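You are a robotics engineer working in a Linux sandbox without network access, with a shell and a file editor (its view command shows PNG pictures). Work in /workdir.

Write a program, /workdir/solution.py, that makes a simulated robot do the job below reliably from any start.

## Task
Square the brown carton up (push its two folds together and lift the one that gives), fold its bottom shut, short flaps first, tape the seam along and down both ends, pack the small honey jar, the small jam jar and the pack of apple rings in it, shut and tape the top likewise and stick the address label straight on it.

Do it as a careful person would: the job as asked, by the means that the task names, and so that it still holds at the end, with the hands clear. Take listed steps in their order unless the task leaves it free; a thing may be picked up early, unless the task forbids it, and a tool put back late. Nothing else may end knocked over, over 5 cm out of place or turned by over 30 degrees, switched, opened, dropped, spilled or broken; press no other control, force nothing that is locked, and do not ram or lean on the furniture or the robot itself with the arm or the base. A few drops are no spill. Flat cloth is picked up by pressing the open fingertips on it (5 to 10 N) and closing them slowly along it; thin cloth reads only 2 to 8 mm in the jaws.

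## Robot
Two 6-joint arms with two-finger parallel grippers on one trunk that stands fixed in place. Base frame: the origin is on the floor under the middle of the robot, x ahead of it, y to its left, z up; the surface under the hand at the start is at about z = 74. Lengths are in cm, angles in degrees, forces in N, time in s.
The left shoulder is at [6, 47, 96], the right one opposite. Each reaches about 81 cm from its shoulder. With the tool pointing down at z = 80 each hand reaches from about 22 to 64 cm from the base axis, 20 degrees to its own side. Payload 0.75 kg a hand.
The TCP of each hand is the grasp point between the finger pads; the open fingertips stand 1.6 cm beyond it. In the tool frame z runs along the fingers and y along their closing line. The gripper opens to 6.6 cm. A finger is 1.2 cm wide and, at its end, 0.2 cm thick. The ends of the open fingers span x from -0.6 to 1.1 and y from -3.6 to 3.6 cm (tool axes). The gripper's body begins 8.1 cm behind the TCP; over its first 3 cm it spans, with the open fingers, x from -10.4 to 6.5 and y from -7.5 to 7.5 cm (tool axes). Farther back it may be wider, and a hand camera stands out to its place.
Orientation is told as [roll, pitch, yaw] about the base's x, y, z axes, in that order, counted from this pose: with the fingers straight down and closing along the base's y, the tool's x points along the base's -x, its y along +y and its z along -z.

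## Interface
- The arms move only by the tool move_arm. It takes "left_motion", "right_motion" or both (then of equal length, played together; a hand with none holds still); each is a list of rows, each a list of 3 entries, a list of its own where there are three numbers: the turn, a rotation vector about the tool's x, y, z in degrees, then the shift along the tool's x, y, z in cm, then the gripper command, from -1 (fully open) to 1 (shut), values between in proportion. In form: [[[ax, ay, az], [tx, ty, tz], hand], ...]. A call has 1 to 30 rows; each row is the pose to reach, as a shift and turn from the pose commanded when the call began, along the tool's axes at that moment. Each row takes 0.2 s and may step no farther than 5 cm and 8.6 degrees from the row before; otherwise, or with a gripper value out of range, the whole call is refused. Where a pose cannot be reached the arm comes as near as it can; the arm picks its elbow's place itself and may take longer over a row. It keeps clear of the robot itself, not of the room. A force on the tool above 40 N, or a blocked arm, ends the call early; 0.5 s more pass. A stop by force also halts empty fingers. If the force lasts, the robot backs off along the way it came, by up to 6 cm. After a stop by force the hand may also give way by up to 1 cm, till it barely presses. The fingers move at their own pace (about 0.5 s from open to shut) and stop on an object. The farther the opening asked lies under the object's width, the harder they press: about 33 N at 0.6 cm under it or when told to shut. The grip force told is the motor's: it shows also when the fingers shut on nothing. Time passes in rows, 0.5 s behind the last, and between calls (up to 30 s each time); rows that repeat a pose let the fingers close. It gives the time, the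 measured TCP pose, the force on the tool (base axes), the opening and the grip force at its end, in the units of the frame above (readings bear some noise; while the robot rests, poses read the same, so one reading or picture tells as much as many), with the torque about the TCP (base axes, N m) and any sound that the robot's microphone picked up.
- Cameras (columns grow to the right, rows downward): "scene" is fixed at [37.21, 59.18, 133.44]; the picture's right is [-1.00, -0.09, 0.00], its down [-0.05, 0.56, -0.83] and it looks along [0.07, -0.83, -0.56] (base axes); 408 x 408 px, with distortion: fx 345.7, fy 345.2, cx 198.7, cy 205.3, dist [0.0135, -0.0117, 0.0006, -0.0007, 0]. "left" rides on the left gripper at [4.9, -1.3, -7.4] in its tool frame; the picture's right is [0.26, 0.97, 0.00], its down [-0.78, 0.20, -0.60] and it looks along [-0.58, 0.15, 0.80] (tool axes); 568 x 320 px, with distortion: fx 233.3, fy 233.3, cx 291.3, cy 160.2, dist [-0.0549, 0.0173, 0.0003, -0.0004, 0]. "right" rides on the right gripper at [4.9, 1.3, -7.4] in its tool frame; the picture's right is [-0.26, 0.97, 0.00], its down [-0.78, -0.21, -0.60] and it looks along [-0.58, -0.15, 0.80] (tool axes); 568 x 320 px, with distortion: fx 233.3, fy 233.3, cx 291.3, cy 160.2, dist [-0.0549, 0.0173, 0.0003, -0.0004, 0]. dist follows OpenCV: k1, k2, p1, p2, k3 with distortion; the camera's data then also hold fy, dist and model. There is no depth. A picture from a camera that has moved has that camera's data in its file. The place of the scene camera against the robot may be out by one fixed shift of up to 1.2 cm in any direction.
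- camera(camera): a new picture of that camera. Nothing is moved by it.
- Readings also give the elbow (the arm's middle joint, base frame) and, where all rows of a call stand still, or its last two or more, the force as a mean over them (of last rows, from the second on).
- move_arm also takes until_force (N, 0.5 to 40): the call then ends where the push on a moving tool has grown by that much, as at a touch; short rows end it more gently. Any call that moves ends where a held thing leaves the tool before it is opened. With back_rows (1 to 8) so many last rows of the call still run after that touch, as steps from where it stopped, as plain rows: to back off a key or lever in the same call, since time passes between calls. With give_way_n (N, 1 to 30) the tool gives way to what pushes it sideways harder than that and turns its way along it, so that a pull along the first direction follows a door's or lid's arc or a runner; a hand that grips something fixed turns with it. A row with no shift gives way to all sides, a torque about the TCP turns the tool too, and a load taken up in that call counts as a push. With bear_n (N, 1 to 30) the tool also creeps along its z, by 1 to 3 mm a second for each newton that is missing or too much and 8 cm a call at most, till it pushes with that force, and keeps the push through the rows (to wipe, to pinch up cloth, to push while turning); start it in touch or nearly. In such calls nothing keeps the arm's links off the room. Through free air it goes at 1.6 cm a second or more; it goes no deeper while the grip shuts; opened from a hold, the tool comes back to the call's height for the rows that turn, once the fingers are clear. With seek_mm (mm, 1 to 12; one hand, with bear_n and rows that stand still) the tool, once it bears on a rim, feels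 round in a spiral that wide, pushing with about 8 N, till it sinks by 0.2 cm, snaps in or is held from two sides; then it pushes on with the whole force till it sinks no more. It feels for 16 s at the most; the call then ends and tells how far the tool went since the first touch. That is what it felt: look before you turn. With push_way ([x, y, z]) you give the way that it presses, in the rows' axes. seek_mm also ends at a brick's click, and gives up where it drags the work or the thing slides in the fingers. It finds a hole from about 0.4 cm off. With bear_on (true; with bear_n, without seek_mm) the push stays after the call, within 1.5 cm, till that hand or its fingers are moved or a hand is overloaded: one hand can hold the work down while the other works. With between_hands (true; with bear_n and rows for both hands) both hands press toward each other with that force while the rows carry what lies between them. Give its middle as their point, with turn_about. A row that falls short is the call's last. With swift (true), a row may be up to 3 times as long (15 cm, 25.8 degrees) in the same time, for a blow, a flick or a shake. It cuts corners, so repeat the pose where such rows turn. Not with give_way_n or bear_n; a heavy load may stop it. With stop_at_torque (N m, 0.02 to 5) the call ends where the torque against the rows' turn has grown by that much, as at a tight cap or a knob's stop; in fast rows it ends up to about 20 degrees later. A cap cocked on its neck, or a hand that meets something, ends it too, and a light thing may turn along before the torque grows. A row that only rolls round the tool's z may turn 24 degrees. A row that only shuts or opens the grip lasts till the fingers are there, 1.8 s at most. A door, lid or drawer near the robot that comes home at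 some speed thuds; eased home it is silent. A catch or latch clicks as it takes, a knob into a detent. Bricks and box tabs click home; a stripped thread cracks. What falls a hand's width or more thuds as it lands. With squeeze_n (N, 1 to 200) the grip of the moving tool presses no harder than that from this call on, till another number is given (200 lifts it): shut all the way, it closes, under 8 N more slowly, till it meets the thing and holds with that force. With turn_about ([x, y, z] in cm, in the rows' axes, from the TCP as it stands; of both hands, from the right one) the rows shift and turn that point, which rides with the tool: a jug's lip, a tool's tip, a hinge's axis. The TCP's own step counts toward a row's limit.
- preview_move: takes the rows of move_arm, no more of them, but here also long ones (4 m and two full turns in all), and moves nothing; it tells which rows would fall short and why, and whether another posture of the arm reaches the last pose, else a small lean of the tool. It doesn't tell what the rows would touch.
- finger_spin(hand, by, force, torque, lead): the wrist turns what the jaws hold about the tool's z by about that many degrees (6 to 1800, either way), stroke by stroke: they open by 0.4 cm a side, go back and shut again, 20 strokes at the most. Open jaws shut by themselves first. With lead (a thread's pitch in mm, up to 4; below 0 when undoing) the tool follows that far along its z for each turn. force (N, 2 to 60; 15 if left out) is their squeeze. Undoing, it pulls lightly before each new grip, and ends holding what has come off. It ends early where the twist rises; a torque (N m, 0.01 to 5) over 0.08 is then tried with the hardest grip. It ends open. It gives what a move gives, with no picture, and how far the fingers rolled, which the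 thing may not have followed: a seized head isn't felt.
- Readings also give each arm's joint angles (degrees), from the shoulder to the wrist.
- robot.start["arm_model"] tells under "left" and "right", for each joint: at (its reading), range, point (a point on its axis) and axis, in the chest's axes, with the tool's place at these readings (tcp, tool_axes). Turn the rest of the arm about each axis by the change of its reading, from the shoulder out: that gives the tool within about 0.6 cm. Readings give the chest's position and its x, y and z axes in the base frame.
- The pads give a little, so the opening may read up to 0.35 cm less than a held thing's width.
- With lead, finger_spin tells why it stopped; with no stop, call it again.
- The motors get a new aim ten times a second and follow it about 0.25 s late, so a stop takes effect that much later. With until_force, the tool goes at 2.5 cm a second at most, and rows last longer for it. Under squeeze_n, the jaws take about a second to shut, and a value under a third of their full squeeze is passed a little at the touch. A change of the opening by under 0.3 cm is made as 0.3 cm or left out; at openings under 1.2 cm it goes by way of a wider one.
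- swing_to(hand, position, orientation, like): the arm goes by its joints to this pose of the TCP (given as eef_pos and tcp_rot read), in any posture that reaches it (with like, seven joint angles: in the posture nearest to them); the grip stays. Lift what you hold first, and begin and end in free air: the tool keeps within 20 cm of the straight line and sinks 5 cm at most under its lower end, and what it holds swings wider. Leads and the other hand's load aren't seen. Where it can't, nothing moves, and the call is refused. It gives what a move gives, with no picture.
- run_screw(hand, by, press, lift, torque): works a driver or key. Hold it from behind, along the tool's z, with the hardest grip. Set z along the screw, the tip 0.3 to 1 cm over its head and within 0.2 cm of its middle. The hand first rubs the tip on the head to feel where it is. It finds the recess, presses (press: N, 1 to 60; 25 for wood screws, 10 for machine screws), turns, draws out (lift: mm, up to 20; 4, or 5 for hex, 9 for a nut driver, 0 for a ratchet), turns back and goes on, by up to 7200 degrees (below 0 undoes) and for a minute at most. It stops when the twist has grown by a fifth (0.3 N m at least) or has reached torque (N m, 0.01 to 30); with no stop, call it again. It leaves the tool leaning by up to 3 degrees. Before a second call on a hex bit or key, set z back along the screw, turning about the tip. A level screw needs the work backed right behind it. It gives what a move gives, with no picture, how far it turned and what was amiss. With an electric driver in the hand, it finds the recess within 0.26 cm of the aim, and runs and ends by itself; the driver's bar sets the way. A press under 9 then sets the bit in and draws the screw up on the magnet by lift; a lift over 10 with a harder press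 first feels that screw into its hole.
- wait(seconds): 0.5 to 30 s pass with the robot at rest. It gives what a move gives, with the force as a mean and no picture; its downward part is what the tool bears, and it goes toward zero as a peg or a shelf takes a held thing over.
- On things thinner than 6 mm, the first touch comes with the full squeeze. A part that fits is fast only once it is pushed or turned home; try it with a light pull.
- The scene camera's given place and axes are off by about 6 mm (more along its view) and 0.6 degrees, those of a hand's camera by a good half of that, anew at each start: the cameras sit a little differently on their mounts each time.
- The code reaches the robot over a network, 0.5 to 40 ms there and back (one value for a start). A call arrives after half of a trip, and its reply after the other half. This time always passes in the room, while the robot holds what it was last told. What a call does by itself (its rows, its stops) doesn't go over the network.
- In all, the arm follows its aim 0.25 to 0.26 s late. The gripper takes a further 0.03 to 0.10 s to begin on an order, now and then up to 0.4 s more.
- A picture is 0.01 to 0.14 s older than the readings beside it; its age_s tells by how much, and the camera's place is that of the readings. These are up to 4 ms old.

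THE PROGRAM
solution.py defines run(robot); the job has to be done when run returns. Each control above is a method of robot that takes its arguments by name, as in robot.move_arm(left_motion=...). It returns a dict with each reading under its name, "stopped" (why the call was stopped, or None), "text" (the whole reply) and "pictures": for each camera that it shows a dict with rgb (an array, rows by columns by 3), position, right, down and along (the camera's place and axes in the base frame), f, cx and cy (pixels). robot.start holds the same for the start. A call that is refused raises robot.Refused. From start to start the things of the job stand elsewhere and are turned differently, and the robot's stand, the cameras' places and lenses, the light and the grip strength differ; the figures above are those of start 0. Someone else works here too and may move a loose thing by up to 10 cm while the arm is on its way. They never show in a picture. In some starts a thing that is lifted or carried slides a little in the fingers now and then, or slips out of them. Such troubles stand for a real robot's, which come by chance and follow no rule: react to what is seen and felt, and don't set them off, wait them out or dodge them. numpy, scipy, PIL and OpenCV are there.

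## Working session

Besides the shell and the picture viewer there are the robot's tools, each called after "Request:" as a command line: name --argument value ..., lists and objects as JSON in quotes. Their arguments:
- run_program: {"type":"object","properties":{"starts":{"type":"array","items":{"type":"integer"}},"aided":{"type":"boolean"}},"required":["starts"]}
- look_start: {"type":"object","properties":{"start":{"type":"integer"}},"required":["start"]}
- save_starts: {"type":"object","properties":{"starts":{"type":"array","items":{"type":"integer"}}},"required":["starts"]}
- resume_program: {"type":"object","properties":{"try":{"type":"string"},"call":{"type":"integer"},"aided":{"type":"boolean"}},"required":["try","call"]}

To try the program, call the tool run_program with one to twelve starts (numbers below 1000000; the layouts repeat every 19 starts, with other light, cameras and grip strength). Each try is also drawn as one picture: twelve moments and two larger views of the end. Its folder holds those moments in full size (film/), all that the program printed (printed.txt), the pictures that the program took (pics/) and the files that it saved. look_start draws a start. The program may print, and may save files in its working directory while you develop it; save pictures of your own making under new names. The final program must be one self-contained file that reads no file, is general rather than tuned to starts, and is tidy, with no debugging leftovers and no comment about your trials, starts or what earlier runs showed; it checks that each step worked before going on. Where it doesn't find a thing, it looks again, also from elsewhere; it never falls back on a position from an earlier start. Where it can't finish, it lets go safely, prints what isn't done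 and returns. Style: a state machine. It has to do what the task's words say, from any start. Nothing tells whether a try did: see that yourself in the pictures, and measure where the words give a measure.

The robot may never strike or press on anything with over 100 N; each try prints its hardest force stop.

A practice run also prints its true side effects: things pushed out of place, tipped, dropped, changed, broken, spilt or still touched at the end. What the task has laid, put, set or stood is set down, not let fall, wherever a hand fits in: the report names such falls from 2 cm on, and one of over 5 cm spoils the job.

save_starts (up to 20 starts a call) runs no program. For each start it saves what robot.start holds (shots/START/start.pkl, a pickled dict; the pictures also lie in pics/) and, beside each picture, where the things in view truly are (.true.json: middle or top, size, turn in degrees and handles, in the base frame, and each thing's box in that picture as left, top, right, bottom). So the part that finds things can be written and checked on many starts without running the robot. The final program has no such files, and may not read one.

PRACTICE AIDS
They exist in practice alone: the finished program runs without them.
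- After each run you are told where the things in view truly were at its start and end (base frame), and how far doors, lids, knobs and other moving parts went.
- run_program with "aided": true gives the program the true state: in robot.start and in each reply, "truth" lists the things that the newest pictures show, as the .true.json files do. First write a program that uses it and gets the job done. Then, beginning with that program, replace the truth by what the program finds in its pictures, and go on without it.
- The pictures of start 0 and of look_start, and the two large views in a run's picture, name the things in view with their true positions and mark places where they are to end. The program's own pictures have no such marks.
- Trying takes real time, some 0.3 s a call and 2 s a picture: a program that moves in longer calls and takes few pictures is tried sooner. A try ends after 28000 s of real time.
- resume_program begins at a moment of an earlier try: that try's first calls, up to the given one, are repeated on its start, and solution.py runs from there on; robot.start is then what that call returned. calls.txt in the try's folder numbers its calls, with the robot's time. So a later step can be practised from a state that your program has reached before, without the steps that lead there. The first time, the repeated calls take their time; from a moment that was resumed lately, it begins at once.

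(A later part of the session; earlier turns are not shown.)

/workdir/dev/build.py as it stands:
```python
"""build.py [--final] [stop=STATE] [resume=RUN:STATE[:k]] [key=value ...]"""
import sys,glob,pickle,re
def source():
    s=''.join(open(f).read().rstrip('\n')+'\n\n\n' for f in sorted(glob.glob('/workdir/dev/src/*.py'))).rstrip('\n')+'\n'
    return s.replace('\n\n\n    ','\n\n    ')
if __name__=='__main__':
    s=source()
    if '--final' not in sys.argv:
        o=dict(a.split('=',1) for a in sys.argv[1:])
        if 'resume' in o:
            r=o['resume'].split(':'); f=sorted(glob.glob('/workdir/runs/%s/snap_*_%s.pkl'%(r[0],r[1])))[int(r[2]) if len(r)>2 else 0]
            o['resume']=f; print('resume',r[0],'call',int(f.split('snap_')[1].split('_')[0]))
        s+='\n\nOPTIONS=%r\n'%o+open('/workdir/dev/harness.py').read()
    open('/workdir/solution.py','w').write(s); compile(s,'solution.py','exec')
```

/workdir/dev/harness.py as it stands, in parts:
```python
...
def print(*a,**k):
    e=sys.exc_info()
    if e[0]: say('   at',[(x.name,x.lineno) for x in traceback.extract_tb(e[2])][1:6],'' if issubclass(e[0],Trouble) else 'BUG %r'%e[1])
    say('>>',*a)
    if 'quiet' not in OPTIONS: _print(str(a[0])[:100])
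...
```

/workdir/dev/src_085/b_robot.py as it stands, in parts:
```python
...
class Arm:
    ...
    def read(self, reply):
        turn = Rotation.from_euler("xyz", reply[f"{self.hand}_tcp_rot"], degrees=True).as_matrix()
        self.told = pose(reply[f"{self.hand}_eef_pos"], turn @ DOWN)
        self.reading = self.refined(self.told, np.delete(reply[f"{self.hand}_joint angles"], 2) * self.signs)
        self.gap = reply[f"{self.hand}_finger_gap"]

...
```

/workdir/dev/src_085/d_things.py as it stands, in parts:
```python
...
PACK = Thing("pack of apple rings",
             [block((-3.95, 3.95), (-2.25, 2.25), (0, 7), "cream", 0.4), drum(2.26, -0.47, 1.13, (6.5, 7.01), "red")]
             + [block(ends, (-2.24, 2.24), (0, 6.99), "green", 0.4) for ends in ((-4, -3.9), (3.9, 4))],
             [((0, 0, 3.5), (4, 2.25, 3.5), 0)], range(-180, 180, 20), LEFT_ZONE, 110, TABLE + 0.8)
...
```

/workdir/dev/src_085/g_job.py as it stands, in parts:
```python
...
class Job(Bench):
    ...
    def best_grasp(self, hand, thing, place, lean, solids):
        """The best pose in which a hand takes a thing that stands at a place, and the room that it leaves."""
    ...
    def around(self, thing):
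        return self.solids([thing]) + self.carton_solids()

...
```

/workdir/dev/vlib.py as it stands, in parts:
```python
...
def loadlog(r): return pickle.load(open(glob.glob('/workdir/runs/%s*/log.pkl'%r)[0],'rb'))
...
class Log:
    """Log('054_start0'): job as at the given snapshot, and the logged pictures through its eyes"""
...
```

```bash
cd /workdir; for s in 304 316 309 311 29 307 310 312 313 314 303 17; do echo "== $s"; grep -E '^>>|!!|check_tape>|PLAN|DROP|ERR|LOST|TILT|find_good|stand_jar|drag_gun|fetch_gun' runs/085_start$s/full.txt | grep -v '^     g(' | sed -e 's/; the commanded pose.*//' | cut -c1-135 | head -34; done
```

```text
== 304
PLAN 
  !! 352 return_gun:1943 heard: thud | row 28 (right hand): the held thing left the tool
>> return_gun: stopped in row 28 (right hand): the held thing left the tool
367 16m check_tape>assess (35 38 66 63 64 62 60 61 60 58 59 61 49 45)
372 16m assess>fetch_gun true(38.7 -15.9 -55.5)(90 90 90 90 90)
422 18m fetch_gun>return_gun
434 19m assess>fetch_gun true(38.7 -15.9 -55.5)(90 90 90 90 90)
479 21m fetch_gun>assess
837 39m check_tape>assess (20 26 63 62 61 59 61 60 60 58 57 60 34 31)
== 316
PLAN 
  !! 256 square:1683 row 17 (left hand):  at 40 N
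483 21m check_tape>assess (57 61 58 56 57 55 57 55 54 54 54 56 38 33)
849 40m check_tape>assess (28 41 60 58 55 55 60 55 56 52 58 58 39 34)
== 309
PLAN B:honey
  !! 149 square:1683 row 22 (left hand):  at 45 N
377 16m check_tape>assess (53 61 65 65 62 61 61 59 61 61 61 61 66 62)
DROP B:honey (39 -14 93)
  !! 456 put_in:2297 heard: thud
>> put_in: injected drop
466 19m assess>find_good true(39.1 -17.0 -50.9)(90 -0 0 0 0)
484 20m find_good>assess
764 34m check_tape>assess (21 29 64 60 62 60 61 62 62 60 59 57 33 31)
== 311
PLAN A:honey
  !! 178 swing_to refused it found no way there; nothing moved
378 16m check_tape>assess (49 55 67 61 62 61 61 61 61 59 58 59 57 56)
DROP A:honey (30 1 99)
  !! 454 put_in:2297 heard: thud
>> put_in: injected drop
463 19m assess>find_good true(39.0 -16.7 -50.6)(90 -0 0 0 -0)
525 21m find_good>stand_jar
542 22m stand_jar>find_good
603 23m find_good>stand_jar
620 24m stand_jar>find_good
681 26m find_good>assess
686 26m assess>take_stock LOST pack true(39.0 -16.7 -50.6)(90 -0 0 0 -0)
1028 42m check_tape>assess (18 27 65 61 60 62 60 58 60 56 55 55 40 35)
== 29
PLAN C:honey
>> press_shut: the flaps do not lie flat
358 13m press_shut>recover true(39.1 -17.9 -54.3)(90 90 90 90 90) ERR(0.1 -0.2 -0.5 0.0)(-0 -45 -6 -43 -6)
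469 20m check_tape>assess (66 76 62 63 60 64 62 61 56 57 57 56 51 46)
DROP C:honey (35 10 89)
>> hand_over: injected drop
535 22m assess>find_good true(38.7 -16.9 -50.0)(90 -0 0 -0 -0)
594 24m find_good>stand_jar
   at [('stand_jar', 2251)] 
>> stand_jar: there is no room to stand the honey jar up
594 24m stand_jar>recover
599 24m assess>find_good true(38.7 -16.9 -50.0)(90 -0 0 -0 -0)
657 25m find_good>stand_jar
   at [('stand_jar', 2251)] 
>> stand_jar: there is no room to stand the honey jar up
657 25m stand_jar>recover
662 25m assess>find_good true(38.7 -16.9 -50.0)(90 -0 0 -0 -0)
717 27m find_good>stand_jar
   at [('stand_jar', 2251)] 
>> stand_jar: there is no room to stand the honey jar up
717 27m stand_jar>recover
722 27m assess>find_good true(38.7 -16.9 -50.0)(90 -0 0 -0 -0)
779 29m find_good>stand_jar
   at [('stand_jar', 2251)] 
>> stand_jar: there is no room to stand the honey jar up
779 29m stand_jar>recover
784 29m assess>find_good true(38.7 -16.9 -50.0)(90 -0 0 -0 -0)
840 31m find_good>stand_jar
   at [('stand_jar', 2251)] 
>> stand_jar: there is no room to stand the honey jar up
840 31m stand_jar>recover
845 31m assess>find_good true(38.7 -16.9 -50.0)(90 -0 0 -0 -0)
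   at [('find_good', 2200), ('find_fallen', 1376)] 
>> find_good: the fallen honey jar is not found
== 307
PLAN G
111 3m take_stock>assess ERR tape(0.5 -0.0 -0.2)
DROP G (47 -44 103)
>> take_gun: injected drop
304 12m assess>fetch_gun true(38.9 -17.0 -53.1)(90 52 87 52 87)
347 14m fetch_gun>drag_gun
352 14m drag_gun>fetch_gun
402 17m fetch_gun>return_gun
414 17m assess>fetch_gun true(38.9 -17.0 -53.1)(90 52 87 52 87)
458 20m fetch_gun>assess
565 26m check_tape>assess (42 45 61 58 56 54 56 55 52 49 47 49 28 24)
931 44m check_tape>assess (16 19 61 60 59 58 58 56 54 53 52 51 22 18)
== 310
PLAN G
DROP G (45 -45 102)
>> take_gun: injected drop
335 13m assess>fetch_gun true(39.3 -17.1 -48.7)(90 52 87 52 87)
378 15m fetch_gun>drag_gun
383 15m drag_gun>fetch_gun
432 18m fetch_gun>return_gun
444 19m assess>fetch_gun true(39.3 -17.1 -48.7)(90 52 87 52 87)
492 21m fetch_gun>assess
600 27m check_tape>assess (83 63 62 62 62 60 60 63 60 60 60 59 32 29)
970 46m check_tape>assess (22 43 66 63 63 61 63 61 60 60 57 57 31 27)
== 312
PLAN A:jam
305 10m assess>fold_short true(39.1 -16.5 -47.2)(93 0 58 -0 57) ERR(0.0 -0.1 -0.5 0.0)(-1 -1 -3 1 -56)
486 20m check_tape>assess (71 78 60 58 53 57 57 59 54 55 54 55 50 53)
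DROP A:jam (34 1 98)
  !! 609 put_in:2297 heard: thud
>> put_in: injected drop
618 24m assess>find_good true(38.4 -17.0 -49.5)(90 -0 -0 -0 0)
678 26m find_good>stand_jar
   at [('stand_jar', 2251)] 
>> stand_jar: there is no room to stand the jam jar up
678 26m stand_jar>recover
683 26m assess>find_good true(38.4 -17.0 -49.5)(90 -0 -0 -0 0)
   at [('find_good', 2200), ('find_fallen', 1376)] 
>> find_good: the fallen jam jar is not found
744 28m find_good>recover
750 28m assess>find_good true(38.4 -17.0 -49.5)(90 -0 -0 -0 0)
   at [('find_good', 2200), ('find_fallen', 1376)] 
>> find_good: the fallen jam jar is not found
806 30m find_good>recover
813 30m assess>find_good true(38.4 -17.0 -49.5)(90 -0 -0 -0 0)
   at [('find_good', 2200), ('find_fallen', 1376)] 
>> find_good: the fallen jam jar is not found
869 32m find_good>recover
875 32m assess>find_good true(38.4 -17.0 -49.5)(90 -0 -0 -0 0)
   at [('find_good', 2200), ('find_fallen', 1376)] 
>> find_good: the fallen jam jar is not found
934 34m find_good>recover
941 34m assess>find_good true(38.4 -17.0 -49.5)(90 -0 -0 -0 0)
   at [('find_good', 2200), ('find_fallen', 1376)] 
>> find_good: the fallen jam jar is not found
1000 35m find_good>recover
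1007 36m assess>find_good true(38.4 -17.0 -49.5)(90 -0 -0 -0 0)
   at [('find_good', 2200), ('find_fallen', 1376)] 
>> find_good: the fallen jam jar is not found
== 313
PLAN B:jam
  !! 211 overbend:1698 row 25 (right hand):  at 40 N
430 19m check_tape>assess (57 66 61 59 58 61 61 62 59 56 55 50 27 22)
  !! 448 turn_over:2074 row 5 (left hand):  at 40 N
DROP B:jam (37 -16 93)
  !! 490 put_in:2297 heard: thud
>> put_in: injected drop
500 21m assess>find_good true(38.9 -17.0 -50.3)(90 -0 0 0 -0)
517 22m find_good>assess
>> put_in: the right hand, open by 0.0 cm, does not hold the pack of apple rings
594 24m assess>find_good true(38.9 -17.0 -50.3)(90 -0 0 0 -1)
653 27m find_good>assess
>> put_in: the right hand, open by 0.0 cm, does not hold the pack of apple rings
683 28m assess>find_good true(38.9 -16.9 -50.8)(90 1 0 0 -0)
751 30m find_good>assess
>> put_in: the right hand, open by 0.0 cm, does not hold the pack of apple rings
781 31m assess>find_good true(38.9 -16.9 -50.8)(90 1 0 0 -1)
842 34m find_good>assess
>> put_in: the right hand, open by 0.0 cm, does not hold the pack of apple rings
872 35m assess>find_good true(38.9 -16.9 -50.9)(90 1 0 0 -1)
934 37m find_good>assess
>> put_in: the right hand, open by 0.0 cm, does not hold the pack of apple rings
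964 38m assess>find_good true(38.9 -16.9 -51.0)(90 1 0 0 -0)
1021 40m find_good>assess
>> put_in: the right hand, open by 0.0 cm, does not hold the pack of apple rings
1051 41m assess>find_good true(39.0 -16.8 -51.5)(90 2 0 0 -1)
1110 43m find_good>assess
>> put_in: the right hand, open by 0.03 cm, does not hold the pack of apple rings
1140 44m assess>find_good true(39.0 -16.8 -51.5)(90 2 0 0 -1)
1200 46m find_good>assess
  !! 1216 put_in:2297 heard: thud | row 12 (right hand): the held thing left the tool
>> put_in: stopped in row 12 (right hand): the held thing left the tool
1224 47m assess>find_good true(39.0 -16.7 -51.7)(90 2 0 0 -0)
1284 49m find_good>assess
== 314
PLAN C:jam
389 17m check_tape>assess (48 56 63 57 59 60 55 59 56 55 59 60 41 37)
DROP C:jam (34 8 88)
>> hand_over: injected drop
499 21m assess>find_good true(39.0 -16.9 -50.1)(90 -1 0 0 -0)
560 23m find_good>stand_jar
577 24m stand_jar>find_good
   at [('find_good', 2200), ('find_fallen', 1376)] 
>> find_good: the fallen jam jar is not found
618 25m find_good>recover
625 25m assess>find_good true(39.0 -16.9 -50.1)(90 -1 0 0 -0)
   at [('find_good', 2200), ('find_fallen', 1376)] 
>> find_good: the fallen jam jar is not found
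678 27m find_good>recover
685 27m assess>find_good true(39.0 -16.9 -50.1)(90 -1 0 0 -0)
741 29m find_good>stand_jar
759 30m stand_jar>find_good
818 32m find_good>assess
1097 47m check_tape>assess (20 41 64 58 58 59 57 58 55 58 53 54 29 26)
== 303
PLAN A:pack
  !! 149 square:1683 row 22 (left hand):  at 40 N
192 6m assess>take_stock LOST pack true(38.5 -16.6 -50.6)(96 0 -0 0 0)
233 7m assess>take_stock LOST jam true(38.0 -16.4 -52.5)(93 -2 59 0 0)
256 8m assess>take_stock LOST pack true(38.0 -16.4 -52.5)(93 -2 59 0 0)
276 9m assess>take_stock LOST pack true(38.0 -16.4 -52.5)(93 -2 59 0 0)
465 18m check_tape>assess (45 52 69 58 58 57 58 54 51 47 42 42 24 21)
DROP A:pack (34 3 99)
  !! 634 put_in:2297 heard: thud
>> put_in: injected drop
643 24m assess>find_good true(39.2 -17.0 -51.0)(90 0 0 0 -0)
705 26m find_good>assess
939 39m check_tape>assess (21 30 67 63 61 61 59 59 60 58 55 49 29 27)
== 17
PLAN M:jam
  !! 255 overbend:1698 row 25 (right hand):  at 42 N
475 20m check_tape>assess (60 60 66 65 65 61 56 58 57 54 53 47 25 18)
  !! 492 turn_over:2074 row 5 (right hand):  at 40 N
DROP M:jam (37 -9 98)
>> put_in: injected drop
608 25m assess>find_good true(39.7 -17.3 -49.8)(90 -0 -0 0 -1)
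   at [('find_good', 2200), ('find_fallen', 1376)] 
>> find_good: the fallen jam jar is not found
665 26m find_good>recover
672 27m assess>find_good true(39.7 -17.3 -49.8)(90 -0 -0 0 -1)
   at [('find_good', 2200), ('find_fallen', 1376)] 
>> find_good: the fallen jam jar is not found
734 29m find_good>recover
741 29m assess>find_good true(39.7 -17.3 -49.8)(90 -0 -0 0 -1)
   at [('find_good', 2200), ('find_fallen', 1376)] 
>> find_good: the fallen jam jar is not found
799 31m find_good>recover
805 31m assess>find_good true(39.7 -17.3 -49.8)(90 -0 -0 0 -1)
   at [('find_good', 2200), ('find_fallen', 1376)] 
>> find_good: the fallen jam jar is not found
862 33m find_good>recover
869 33m assess>find_good true(39.7 -17.3 -49.8)(90 -0 -0 0 -1)
   at [('find_good', 2200), ('find_fallen', 1376)] 
>> find_good: the fallen jam jar is not found
929 35m find_good>recover
936 35m assess>find_good true(39.7 -17.3 -49.8)(90 -0 -0 0 -1)
   at [('find_good', 2200), ('find_fallen', 1376)] 
>> find_good: the fallen jam jar is not found
994 37m find_good>recover
1001 37m assess>find_good true(39.7 -17.3 -49.8)(90 -0 -0 0 -1)
   at [('find_good', 2200), ('find_fallen', 1376)] 
>> find_good: the fallen jam jar is not found
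1063 39m find_good>recover
```

```bash
cd /workdir; sed -n '/DROP/,$p' runs/085_start313/full.txt | grep -v '^     g(' | cut -c1-170 | head -40; echo; sed -n '/DROP/,$p' runs/085_start313/full.txt | grep -v '^     g(' | cut -c1-170 | tail -32; echo; echo == 312; sed -n '/DROP/,$p' runs/085_start312/full.txt | cut -c1-170 | head -14;  echo == 314; sed -n '/DROP/,$p' runs/085_start314/full.txt | cut -c1-170 | head -32; echo == 29;  sed -n '/DROP/,$p' runs/085_start29/full.txt | cut -c1-170 | head -12
```

```text
DROP B:jam (37 -16 93)
  !! 490 put_in:2297 heard: thud
   at [('put_in', 2297), ('g', 19), ('drop', 7)] 
>> put_in: injected drop
491 21m put_in>recover
495 21m recover>assess
     moved 496 small jam jar (39 4 78) (40 -24 77) -165.0 90
500 21m assess>find_good true(38.9 -17.0 -50.3)(90 -0 0 0 -0)
517 22m find_good>assess
522 22m assess>choose_good true(38.9 -17.0 -50.3)(90 -0 0 0 -0)
522 22m choose_good>hand_over
538 23m hand_over>assess
     moved 539 small honey jar (46 4 78) (40 3 78) -12.0 0
543 23m assess>choose_good true(38.9 -17.0 -50.3)(90 -0 0 0 -0)
543 23m choose_good>put_in
     moved 555 small honey jar (40 3 78) (39 -14 96) -2.0 1
564 23m put_in>assess
     moved 565 small honey jar (39 -14 96) (39 -12 78) -1.0 0
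569 24m assess>choose_good true(38.9 -17.0 -50.1)(90 -0 0 0 -0)
569 24m choose_good>put_in
   at [('put_in', 2301), ('check_grip', 1218)] 
>> put_in: the right hand, open by 0.0 cm, does not hold the pack of apple rings
585 24m put_in>recover
589 24m recover>assess
594 24m assess>find_good true(38.9 -17.0 -50.3)(90 -0 0 0 -1)
653 27m find_good>assess
658 27m assess>choose_good true(38.9 -17.0 -50.3)(90 -0 0 0 -1)
658 27m choose_good>put_in
   at [('put_in', 2301), ('check_grip', 1218)] 
>> put_in: the right hand, open by 0.0 cm, does not hold the pack of apple rings
674 27m put_in>recover
678 28m recover>assess
683 28m assess>find_good true(38.9 -16.9 -50.8)(90 1 0 0 -0)
751 30m find_good>assess
756 30m assess>choose_good true(38.9 -16.9 -50.8)(90 1 0 0 -0)
756 30m choose_good>put_in
   at [('put_in', 2301), ('check_grip', 1218)] 
>> put_in: the right hand, open by 0.0 cm, does not hold the pack of apple rings
772 31m put_in>recover
776 31m recover>assess

1347 52m fold_short>assess
1352 52m assess>fold_far_long true(38.9 -16.8 -51.8)(90 1 57 0 57)
1371 53m fold_far_long>assess
1376 53m assess>fold_near_long true(39.5 -17.5 -51.8)(89 46 86 0 87)
1388 54m fold_near_long>assess
1393 54m assess>press_shut true(39.5 -17.5 -51.8)(89 46 87 48 87)
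1404 54m press_shut>take_gun true(39.5 -17.6 -51.9)(89 90 90 90 90)
1415 56m take_gun>tape
     moved 1417 red tape gun (46 -53 77) (57 -40 94) 127.0 90
     moved 1424 red tape gun (56 -40 94) (56 -40 84) 127.0 90
     moved 1426 red tape gun (56 -40 84) (55 -39 83) 127.0 90
     moved 1438 red tape gun (55 -38 86) (53 -36 92) 129.0 89
     moved 1440 red tape gun (53 -36 92) (51 -33 96) 129.0 89
     moved 1442 red tape gun (51 -33 96) (48 -29 98) 129.0 90
     moved 1444 red tape gun (48 -29 98) (44 -25 98) 130.0 90
     moved 1449 red tape gun (44 -25 98) (39 -19 99) 136.0 90
     moved 1451 red tape gun (39 -19 99) (32 -9 100) -52.0 90
     moved 1453 red tape gun (32 -9 100) (28 -4 98) -53.0 89
     moved 1455 red tape gun (28 -4 98) (26 -2 95) -53.0 89
     moved 1457 red tape gun (26 -2 95) (25 -0 93) -53.0 89
     moved 1459 red tape gun (25 -0 93) (25 -0 91) -52.0 89
     moved 1461 red tape gun (25 -0 91) (26 -1 90) -52.0 89
     moved 1463 red tape gun (26 -1 90) (27 -2 90) -54.0 88
     moved 1465 red tape gun (27 -2 90) (28 -4 92) -54.0 88
     moved 1467 red tape gun (28 -4 92) (30 -6 93) -53.0 89
     moved 1469 red tape gun (30 -6 93) (31 -8 94) -52.0 90
1470 59m tape>return_gun ....r..r.....rr.rr....rrr.rrr...r.r.rsr...s...
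1482 60m return_gun>assess
     moved 1483 red tape gun (31 -8 94) (46 -54 77) -5.0 0
1487 60m assess>check_tape true(39.5 -17.6 -51.6)(89 90 90 90 90)
1495 60m check_tape>assess (35 43 61 59 59 58 57 59 56 55 53 51 28 26)
1500 60m assess>take_label true(39.5 -17.6 -51.6)(89 90 90 90 90)

== 312
DROP A:jam (34 1 98)
  !! 609 put_in:2297 heard: thud
   at [('put_in', 2297), ('g', 18), ('drop', 7)] 
>> put_in: injected drop
610 24m put_in>recover
613 24m recover>assess
     moved 614 small jam jar (34 0 77) (48 -13 76) 114.0 91
618 24m assess>find_good true(38.4 -17.0 -49.5)(90 -0 -0 -0 0)
678 26m find_good>stand_jar
   at [('stand_jar', 2251)] 
>> stand_jar: there is no room to stand the jam jar up
678 26m stand_jar>recover
678 26m recover>assess
683 26m assess>find_good true(38.4 -17.0 -49.5)(90 -0 -0 -0 0)
== 314
DROP C:jam (34 8 88)
   at [('hand_over', 2184), ('carry_over', 2172), ('g', 21), ('drop', 7)] 
>> hand_over: injected drop
491 21m hand_over>recover
494 21m recover>assess
     moved 495 small jam jar (34 16 78) (39 7 76) 67.0 91
499 21m assess>find_good true(39.0 -16.9 -50.1)(90 -1 0 0 -0)
560 23m find_good>stand_jar
577 24m stand_jar>find_good
     moved 581 small jam jar (39 7 76) (48 1 76) -179.0 91
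   at [('find_good', 2200), ('find_fallen', 1376)] 
>> find_good: the fallen jam jar is not found
618 25m find_good>recover
620 25m recover>assess
625 25m assess>find_good true(39.0 -16.9 -50.1)(90 -1 0 0 -0)
   at [('find_good', 2200), ('find_fallen', 1376)] 
>> find_good: the fallen jam jar is not found
678 27m find_good>recover
680 27m recover>assess
685 27m assess>find_good true(39.0 -16.9 -50.1)(90 -1 0 0 -0)
741 29m find_good>stand_jar
759 30m stand_jar>find_good
     moved 763 small jam jar (48 1 76) (45 -2 77) -9.0 0
818 32m find_good>assess
823 32m assess>choose_good true(39.0 -16.9 -50.1)(90 -1 0 0 -0)
823 32m choose_good>hand_over
839 33m hand_over>assess
     moved 840 small jam jar (45 -2 77) (34 2 77) -10.0 0
844 33m assess>choose_good true(39.0 -16.9 -50.1)(90 -1 0 0 -0)
844 33m choose_good>put_in
     moved 857 small jam jar (34 2 77) (37 -15 97) -82.0 1
866 34m put_in>assess
== 29
DROP C:honey (35 10 89)
   at [('hand_over', 2184), ('carry_over', 2172), ('g', 21), ('drop', 7)] 
>> hand_over: injected drop
526 22m hand_over>recover
530 22m recover>assess
     moved 531 small honey jar (37 23 78) (73 -7 76) 162.0 90
535 22m assess>find_good true(38.7 -16.9 -50.0)(90 -0 0 -0 -0)
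594 24m find_good>stand_jar
   at [('stand_jar', 2251)] 
>> stand_jar: there is no room to stand the honey jar up
594 24m stand_jar>recover
594 24m recover>assess
```

```bash
cd /workdir; cat dev/sheet.py | head -30; cat dev/vlib.py
```

```text
"""sheet.py RUN cols scale n1 n2 ... [crop=x0,y0,x1,y1] -> view/a.png"""
import sys,glob,cv2,numpy as np
run,c,s=sys.argv[1],int(sys.argv[2]),float(sys.argv[3]); crop=None; ims=[]
for a in sys.argv[4:]:
    if a.startswith('crop='): crop=[int(x) for x in a[5:].split(',')] if a[5:] else None; continue
    r=run
    if ':' in a: r,a=a.split(':')
    f=glob.glob('/workdir/runs/%s/p%03d_*'%(r,int(a)))[0] if a.isdigit() else glob.glob('/workdir/runs/%s/%s'%(r,a))[0]
    im=cv2.imread(f)
    if crop: im=im[crop[1]:crop[3],crop[0]:crop[2]]
    im=cv2.resize((255*(im/255)**.8).astype('uint8'),None,fx=s,fy=s,interpolation=cv2.INTER_CUBIC); cv2.putText(im,f.split('/')[-1][:22],(3,13),0,.45,(0,255,255),1); ims.append(im)
H=max(i.shape[0] for i in ims); W=max(i.shape[1] for i in ims)
ims=[np.pad(i,((0,H-i.shape[0]),(0,W-i.shape[1]),(0,0))) for i in ims]; ims+=[ims[0]*0]*(-len(ims)%c)
cv2.imwrite('/workdir/view/a.png',np.vstack([np.hstack(ims[i:i+c]) for i in range(0,len(ims),c)]))
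import sys,glob,pickle,json,os,time,warnings; warnings.simplefilter('ignore')
sys.path.insert(0,'/workdir/dev')
import build as _b; _s=_b.source(); open('/tmp/src.py','w').write(_s); exec(compile(_s,'/tmp/src.py','exec'))
np.set_printoptions(precision=2,suppress=True,linewidth=170)
import lib as L
def loadlog(r): return pickle.load(open(glob.glob('/workdir/runs/%s*/log.pkl'%r)[0],'rb'))
def alltruth(log):
    d={}
    for e in log:
        for t in e['reply'].get('truth',[]): d[t['name']]=t
    return d
class TB:
    def __init__(s,tr): s.truth=list(tr.values()) if isinstance(tr,dict) else tr
def draw(p,parts,places,s=2,reach=3):
    im=cv2.resize(np.clip(255*(p.rgb[...,::-1]/255)**.8,0,255).astype('uint8'),None,fx=s,fy=s,interpolation=cv2.INTER_CUBIC)
    e=find_edges(p,parts,places,reach)
    for t,n,o,c,v in zip(e['target'],e['normals'],e['offset'],e['clarity'],e['open_view']):
        q=(t-n*o+.5)*s-.5; cv2.circle(im,(int(round(q[0])),int(round(q[1]))),1,(0,255,0) if c>.3 and abs(o)<2 else (0,0,255) if v else (255,128,0),-1)
    return im
def sheet(ims,c,name='a'):
    H=max(i.shape[0] for i in ims); W=max(i.shape[1] for i in ims)
    ims=[np.pad(i,((0,H-i.shape[0]),(0,W-i.shape[1]),(0,0))) for i in ims]; ims+=[ims[0]*0]*(-len(ims)%c)
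    cv2.imwrite('/workdir/view/%s.png'%name,np.vstack([np.hstack(ims[i:i+c]) for i in range(0,len(ims),c)]))
PAL=dict(dark=(60,60,60),card=(40,90,150),orange=(0,140,255),red=(0,0,255),yellow=(0,255,255),green=(0,200,0),blue=(255,80,0),cream=(170,255,200),pale=(255,255,255),slate=(110,110,110))
def classes(p):
    im=np.full(p.rgb.shape,(128,0,128),float)
    for n in('pale','slate','dark','card','cream','orange','red','yellow','green','blue'):
        a=p.maps[n][...,None]; im=im*(1-a)+a*np.array(PAL[n])
    return im.astype('uint8')
class Replay:
    """feeds logged pictures (old Bot logs) through Eyes"""
    def __init__(s,st):
        s.start=pickle.load(open('/workdir/shots/%d/start.pkl'%st,'rb')); s.arms={h:Arm(h,s.start) for h in HANDS}; s.robot=s; s.eyes=Eyes(s)
    def camera(s,camera): return s.e['reply']
    def wait(s,t): pass
    def pic(s,e):
        s.e=e
        for a in s.arms.values(): a.read(e['last'])
        return s.eyes.take(e['cam'])
TRUE={'tape gun':'red tape gun','honey jar':'small honey jar','jam jar':'small jam jar','pack of apple rings':'pack of apple rings','board':'farm goods board','label feeder':'address label'}
def true_place(th,tr):
    t=tr.get(TRUE[th.name])
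    return None if t is None else vec(*t['centre'][:2],t['yaw'],74 if th is FEEDER else t['foot_top_z'][0])
def load053(st):
    log=loadlog('053_start%d'%st); tr=alltruth(log); B,th=L.box_truth(TB(tr)); true=vec(B[0,3],B[1,3],heading(B[:3,0]))
    R=Replay(st); P=[R.pic(e) for i,e in enumerate(log) if e['kind']=='pic' and (e.get('tag')=='all' or log[i-1]['kind']=='wait')]
    y,sup=R.eyes.calibrate(CARTON,lying_carton,true,P)
    return R,P,tr,y,true
def snaps(run,state): return [pickle.load(open(f,'rb')) for f in sorted(glob.glob('/workdir/runs/%s*/snap_*_%s.pkl'%(run,state)))]
class Log:
    """Log('054_start0'): job as at the given snapshot, and the logged pictures through its eyes"""
    Refused=KeyError
    def __init__(s,run,state='*',k=-1):
        s.log=loadlog(run+'/' if False else run) if '/' in run else pickle.load(open('/workdir/runs/%s/log.pkl'%run,'rb'))
        f=sorted(glob.glob('/workdir/runs/%s/snap_*_%s.pkl'%(run,state)))[k]; s.snap=snap=pickle.load(open(f,'rb')); s.start=snap['start']
        s.dir='/workdir/runs/%s/'%run; s.job=job=Job(s); restore(job,snap); job.rig.wait=lambda t:None
        s.tr=snap['seen']
    def camera(s,camera):
        r=s.e['reply']
        return dict(r,pictures={camera:dict(r['pictures'][camera],rgb=cv2.imread(s.dir+s.e['file'])[...,::-1])}) if 'file' in s.e else r
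    def pic(s,e):
        if not isinstance(e,dict): e=[x for x in s.log if x['n']==e][0]
        s.e=e
        for a in s.job.arms.values(): a.read(e['last'])
        p=s.job.eyes.take(e['cam']); p.n=e['n']; p.truth=e['reply'].get('truth'); p.who=e['who']; return p
    def pics(s,state=None,a=0,b=99999): return [s.pic(e) for e in s.log if e['kind']=='pic' and (state is None or e['state']==state) and a<=e['n']<=b]
exec(open('/workdir/dev/report.py').read())
```

```bash
cd /workdir; python3 - <<'EOF'
exec(open('/workdir/dev/vlib.py').read())
log=loadlog('085_start313')
for e in log:
    if 569<=e['n']<=586 or 658<=e['n']<=675 or 1205<=e['n']<=1218:
        r=e['last']; tr=[t for t in e['reply'].get('truth',[]) if t['name']=='pack of apple rings']
        print(e['n'],e['kind'],e['who'][:1],r['right_eef_pos'],r['right_tcp_rot'],r['right_finger_gap'],r['right_finger_force'],[(t['centre'],t['yaw'],t.get('tilt')) for t in tr])
EOF
sed -n '/^1200/,/^1347/p' runs/085_start313/full.txt | cut -c1-150
```

```text
569 pic ['look:1228'] [40.89, -39.49, 104.34] [46.6, 37.9, -12.7] 6.56 0.1 [([31.6, 3.6, 78.3], -87.0, 0)]
570 swing_to ['travel:1158'] [41.89, -21.41, 98.68] [-9.1, 28.3, -61.0] 6.56 0.0 []
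571 swing_to ['travel:1158'] [32.02, 0.86, 96.76] [-0.5, 7.9, -87.0] 6.56 0.1 []
572 swing_to ['travel:1158'] [32.19, 1.12, 89.34] [0.0, 8.5, -87.2] 6.56 0.0 []
573 move_arm ['pick:2130'] [31.94, 2.2, 84.84] [0.0, 9.1, -87.0] 6.56 0.1 []
574 pic ['close_look:1383'] [31.94, 2.2, 84.84] [0.0, 9.1, -87.0] 6.56 0.1 [([31.6, 3.6, 78.3], -87.0, 0)]
575 wait ['close_look:1383'] [31.93, 2.19, 84.78] [-0.1, 9.1, -87.0] 6.56 0.1 []
576 pic ['close_look:1383'] [31.93, 2.19, 84.78] [-0.1, 9.1, -87.0] 6.56 0.1 [([31.6, 3.6, 78.3], -87.0, 0)]
577 move_arm ['pick:2132'] [31.8, 3.61, 83.02] [0.9, 10.6, -87.4] 6.56 0.0 []
578 move_arm ['grip:1207'] [31.84, 3.64, 83.03] [1.0, 10.7, -87.5] 3.87 0.1 []
579 move_arm ['put_in:2296'] [31.97, 3.36, 99.06] [9.8, 24.2, -83.3] 0.0 0.1 []
580 move_arm ['put_in:2297'] [38.37, -17.67, 99.58] [-2.9, 13.4, 30.0] 0.0 0.1 []
581 pic ['look:1228'] [38.37, -17.67, 99.58] [-2.9, 13.4, 30.0] 0.0 0.1 [([31.7, 3.5, 78.3], -87.0, 0)]
582 wait ['look:1228'] [38.39, -17.7, 99.6] [-2.9, 13.4, 30.1] 0.0 0.1 []
583 pic ['look:1228'] [38.39, -17.7, 99.6] [-2.9, 13.4, 30.1] 0.0 0.1 [([31.7, 3.5, 78.3], -87.0, 0)]
584 move_arm ['put_in:2299'] [37.19, -17.9, 83.24] [-2.3, 13.4, 31.1] 0.0 0.1 []
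585 move_arm ['put_in:2300'] [37.59, -17.78, 81.44] [-2.4, 12.2, 31.5] 0.0 0.0 []
586 move_arm ['withdraw:1195'] [38.58, -17.29, 93.84] [-3.1, 12.5, 30.9] 0.0 0.1 []
658 pic ['look:1228'] [40.78, -39.41, 103.96] [46.2, 38.2, -12.7] 6.59 0.0 [([31.7, 3.5, 78.3], -87.0, 0)]
659 swing_to ['travel:1158'] [41.82, -21.49, 98.5] [-9.1, 28.3, -60.5] 6.59 0.0 []
660 swing_to ['travel:1158'] [32.19, 0.72, 96.76] [-0.7, 8.0, -86.0] 6.59 0.0 []
661 swing_to ['travel:1158'] [32.25, 0.99, 89.3] [-0.1, 8.6, -86.0] 6.59 0.1 []
662 move_arm ['pick:2130'] [32.09, 1.95, 84.82] [-0.3, 8.7, -85.8] 6.59 0.2 []
663 pic ['close_look:1383'] [32.09, 1.95, 84.82] [-0.3, 8.7, -85.8] 6.59 0.2 [([31.7, 3.5, 78.3], -87.0, 0)]
664 wait ['close_look:1383'] [32.13, 2.0, 84.64] [0.0, 9.0, -85.5] 6.59 0.0 []
665 pic ['close_look:1383'] [32.13, 2.0, 84.64] [0.0, 9.0, -85.5] 6.59 0.0 [([31.7, 3.5, 78.3], -87.0, 0)]
666 move_arm ['pick:2132'] [31.73, 3.6, 83.08] [0.8, 10.7, -87.1] 6.59 0.1 []
667 move_arm ['grip:1207'] [31.7, 3.65, 83.09] [0.8, 10.8, -87.1] 3.9 0.0 []
668 move_arm ['put_in:2296'] [31.99, 3.17, 99.14] [9.9, 24.3, -83.0] 0.0 26.0 []
669 move_arm ['put_in:2297'] [38.38, -17.45, 99.76] [-3.0, 13.2, 29.7] 0.0 25.1 []
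670 pic ['look:1228'] [38.38, -17.45, 99.76] [-3.0, 13.2, 29.7] 0.0 25.1 [([32.0, 3.3, 78.3], -85.0, 0)]
671 wait ['look:1228'] [38.39, -17.47, 99.77] [-3.0, 13.3, 29.8] 0.0 25.9 []
672 pic ['look:1228'] [38.39, -17.47, 99.77] [-3.0, 13.3, 29.8] 0.0 25.9 [([32.0, 3.3, 78.3], -85.0, 0)]
673 move_arm ['put_in:2299'] [37.21, -17.75, 83.2] [-2.3, 13.5, 30.8] 0.0 25.6 []
674 move_arm ['put_in:2300'] [37.54, -17.73, 81.47] [-2.4, 12.4, 31.2] 0.0 25.3 []
675 move_arm ['withdraw:1195'] [38.28, -17.4, 93.89] [-3.1, 12.8, 30.4] 0.0 26.1 []
1205 pic ['look:1228'] [41.32, -39.52, 103.08] [46.4, 39.6, -12.5] 6.59 0.1 [([32.3, 2.7, 78.3], -84.0, 0)]
1206 swing_to ['travel:1158'] [41.97, -21.82, 97.98] [-9.2, 28.9, -59.8] 6.59 0.1 []
1207 swing_to ['travel:1158'] [32.72, -0.08, 96.76] [-0.7, 7.9, -84.2] 6.59 0.1 []
1208 swing_to ['travel:1158'] [32.91, 0.16, 89.4] [-0.1, 8.6, -84.1] 6.59 0.1 []
1209 move_arm ['pick:2130'] [32.64, 1.21, 84.96] [-0.1, 9.2, -83.9] 6.59 0.0 []
1210 pic ['close_look:1383'] [32.64, 1.21, 84.96] [-0.1, 9.2, -83.9] 6.59 0.0 [([32.3, 2.7, 78.3], -84.0, 0)]
1211 wait ['close_look:1383'] [32.63, 1.2, 84.91] [-0.2, 9.2, -83.9] 6.59 0.1 []
1212 pic ['close_look:1383'] [32.63, 1.2, 84.91] [-0.2, 9.2, -83.9] 6.59 0.1 [([32.3, 2.7, 78.3], -84.0, 0)]
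1213 move_arm ['pick:2132'] [32.38, 2.78, 82.81] [0.4, 10.3, -84.7] 6.59 0.0 []
1214 move_arm ['grip:1207'] [32.33, 2.89, 82.9] [0.4, 10.8, -84.9] 4.42 5.3 []
1215 move_arm ['put_in:2296'] [32.43, 2.25, 99.03] [10.3, 23.5, -80.7] 4.42 5.9 []
1216 move_arm ['put_in:2297'] [35.85, -4.63, 98.56] [10.7, 5.4, -41.0] 2.02 0.0 []
1217 swing_to ['travel:1158'] [42.07, -23.8, 97.33] [5.3, 28.3, -36.1] 0.0 18.6 []
1218 swing_to ['travel:1158'] [41.32, -39.49, 102.95] [45.8, 39.7, -12.9] 0.0 19.0 []
1200 46m find_good>assess
1205 46m assess>choose_good true(39.0 -16.8 -51.5)(90 2 0 0 -1)
1205 46m choose_good>put_in
  !! 1216 put_in:2297 heard: thud | row 12 (right hand): the held thing left the tool; the commanded pose is now the measured one
   at [('put_in', 2297), ('g', 22), ('glide', 407), ('go', 396), ('move', 426)] 
>> put_in: stopped in row 12 (right hand): the held thing left the tool; the commanded pose is now the measured one
1216 47m put_in>recover
1219 47m recover>assess
     moved 1220 pack of apple rings (32 3 78) (26 2 78) -55.0 11
1224 47m assess>find_good true(39.0 -16.7 -51.7)(90 2 0 0 -0)
1284 49m find_good>assess
1289 49m assess>choose_good true(39.0 -16.7 -51.7)(90 2 0 0 -0)
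1289 49m choose_good>put_in
     moved 1301 pack of apple rings (26 2 78) (38 -18 96) -149.0 12
1310 50m put_in>assess
     moved 1311 pack of apple rings (38 -18 96) (38 -18 78) -151.0 5
1315 50m assess>fold_short true(39.0 -16.7 -51.7)(90 1 0 0 -0)
1329 51m fold_short>assess
1334 51m assess>fold_short true(38.9 -16.8 -52.2)(90 1 57 0 -0)
1347 52m fold_short>assess
```

```bash
cd /workdir; python3 - <<'EOF'
exec(open('/workdir/dev/vlib.py').read())
log=loadlog('085_start313')
for e in log:
    if e['n'] in (573,577,578,666,1213,1214) or 1292<=e['n']<=1299:
        r=e['last']; print(e['n'],e['kind'],e['who'][:1],e['goal']['right'][:3,3],e['tool']['right'][:3,3],r['right_eef_pos'],r['right_force'],r['right_finger_gap'])
g=Log('085_start313','put_in',2); j=g.job; print(g.snap['n'],j.places,j.carton,j.good.name)
M,room=j.best_grasp('right',PACK,j.places[PACK.name],0,j.around(PACK)); print(M,room)
EOF
grep -n "def hand_points" -B12 -A16 dev/src/b_robot.py; python3 dev/sheet.py 085_start313 2 1.5 574 576
```

```text
573 move_arm ['pick:2130'] [31.72  2.72 85.46] [31.58  2.78 85.19] [31.94, 2.2, 84.84] [1.8, 1.4, 3.2] 6.56
577 move_arm ['pick:2132'] [31.64  3.58 81.06] [31.44  4.19 83.4 ] [31.8, 3.61, 83.02] [-10.9, -9.7, 28.1] 6.56
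578 move_arm ['grip:1207'] [31.64  3.58 81.06] [31.48  4.22 83.41] [31.84, 3.64, 83.03] [-5.9, 0.6, 33.1] 3.87
666 move_arm ['pick:2132'] [31.68  3.51 81.04] [31.38  4.18 83.46] [31.73, 3.6, 83.08] [-10.2, -12.3, 24.7] 6.59
1213 move_arm ['pick:2132'] [32.3   2.73 81.07] [32.05  3.36 83.18] [32.38, 2.78, 82.81] [-10.8, -11.8, 25.8] 6.59
1214 move_arm ['grip:1207'] [32.3   2.73 81.07] [32.    3.47 83.27] [32.33, 2.89, 82.9] [-7.3, -2.9, 25.7] 4.42
1292 swing_to ['travel:1158'] [25.02  3.84 89.54] [24.84  3.53 89.08] [25.45, 3.01, 89.08] [-3.2, -10.2, 0.2] 6.59
1293 move_arm ['pick:2130'] [25.52  3.05 85.14] [25.73  2.91 84.85] [26.36, 2.36, 84.85] [1.4, 2.9, 2.9] 6.59
1294 pic ['close_look:1383'] [25.52  3.05 85.14] [25.73  2.91 84.85] [26.36, 2.36, 84.85] [1.4, 2.9, 2.9] 6.59
1295 wait ['close_look:1383'] [25.52  3.05 85.14] [25.73  2.85 84.75] [26.37, 2.3, 84.75] [-0.8, 0.1, 3.1] 6.59
1296 pic ['close_look:1383'] [25.52  3.05 85.14] [25.73  2.85 84.75] [26.37, 2.3, 84.75] [-0.8, 0.1, 3.1] 6.59
1297 move_arm ['pick:2132'] [25.8   1.81 80.72] [25.92  1.59 80.62] [26.58, 1.03, 80.63] [0.7, 2.3, 3.0] 6.59
1298 move_arm ['grip:1207'] [25.8   1.81 80.72] [25.68  1.71 80.49] [26.34, 1.14, 80.49] [-1.4, -4.2, 1.4] 4.64
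1299 move_arm ['put_in:2296'] [25.8   1.81 99.72] [25.91  1.84 99.02] [26.49, 1.37, 98.85] [5.3, 12.3, 1.7] 4.64
569 {'tape gun': array([ 46.4 , -53.22,  -4.14,  73.97]), 'label feeder': array([  57.91,    2.78, -116.53,   74.11]), 'board': array([ 39.1 ,   4.3 , -86.41,  73.91]), 'pack of apple rings': array([ 31.64,   3.99, -86.42,  74.69])} [ 38.93 -17.04 -50.04  83.72  89.47   0.39  -0.31   1.38  -0.73] pack of apple rings
[[ 0.06 -1.    0.   31.64]
 [-1.   -0.06  0.    3.99]
 [ 0.    0.   -1.   81.09]
 [ 0.    0.    0.    1.  ]] 1.5
10-
11-
12-class Stopped(Trouble):
13-    """A move was cut short."""
14-
15-
16-def tip(point, R):
17-    """The tool pose that puts the middle between the fingertips at a point."""
18-    return pose(point - R[:, 2] * TIP, R)
19-
20-
21-@functools.lru_cache(None)
22:def hand_points(gap=OPEN):
23-    """Points on the outside of the fingers, their rail, the camera, the housing and the wrist."""
24-    points = [grid([-2.3, 2.3], np.linspace(-7.5, 7.5, 9), [-8.1, -11]), grid([4.3, 6.6], [-2.6, 0, 2.6], [-7.7, -10.2]),
25-              grid([-3.5, 3.5], [-3, 3], [-13, -16, -20])]
26-    points += [grid([x], [-3, 0, 3], [z]) for x, z in ((-7, -12.5), (-8.7, -11.5), (-10.4, -10.5), (-13, -13), (-12, -15.5))]
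27-    for back in (0, 1, 2, 3, 4.5, 6, 7.4):
28-        points.append(grid(vec(-1, 0, 1) * (0.6 + 0.324 * back), vec(-1, 1) * (gap / 2 + 0.2 + 0.306 * back), [TIP - back]))
29-    return np.vstack(points)
30-
31-
32-def clearance(points, solids):
33-    """The least distance from the points to the solids, each a pose, half sizes and a radius around them."""
34-    places, halves, radii = (np.array(column) for column in zip(*solids))
35-    x, y, z = (abs(places[:, :3, i] @ points.T - (places[:, :3, i] * places[:, :3, 3]).sum(1)[:, None]) - halves[:, i, None] for i in range(3))
36-    inside = np.minimum(np.maximum(np.maximum(x, y), z), 0)
37-    return ((np.sqrt(sum(np.maximum(beyond, 0) ** 2 for beyond in (x, y, z))) + inside).min(1) - radii).min()
38-
```

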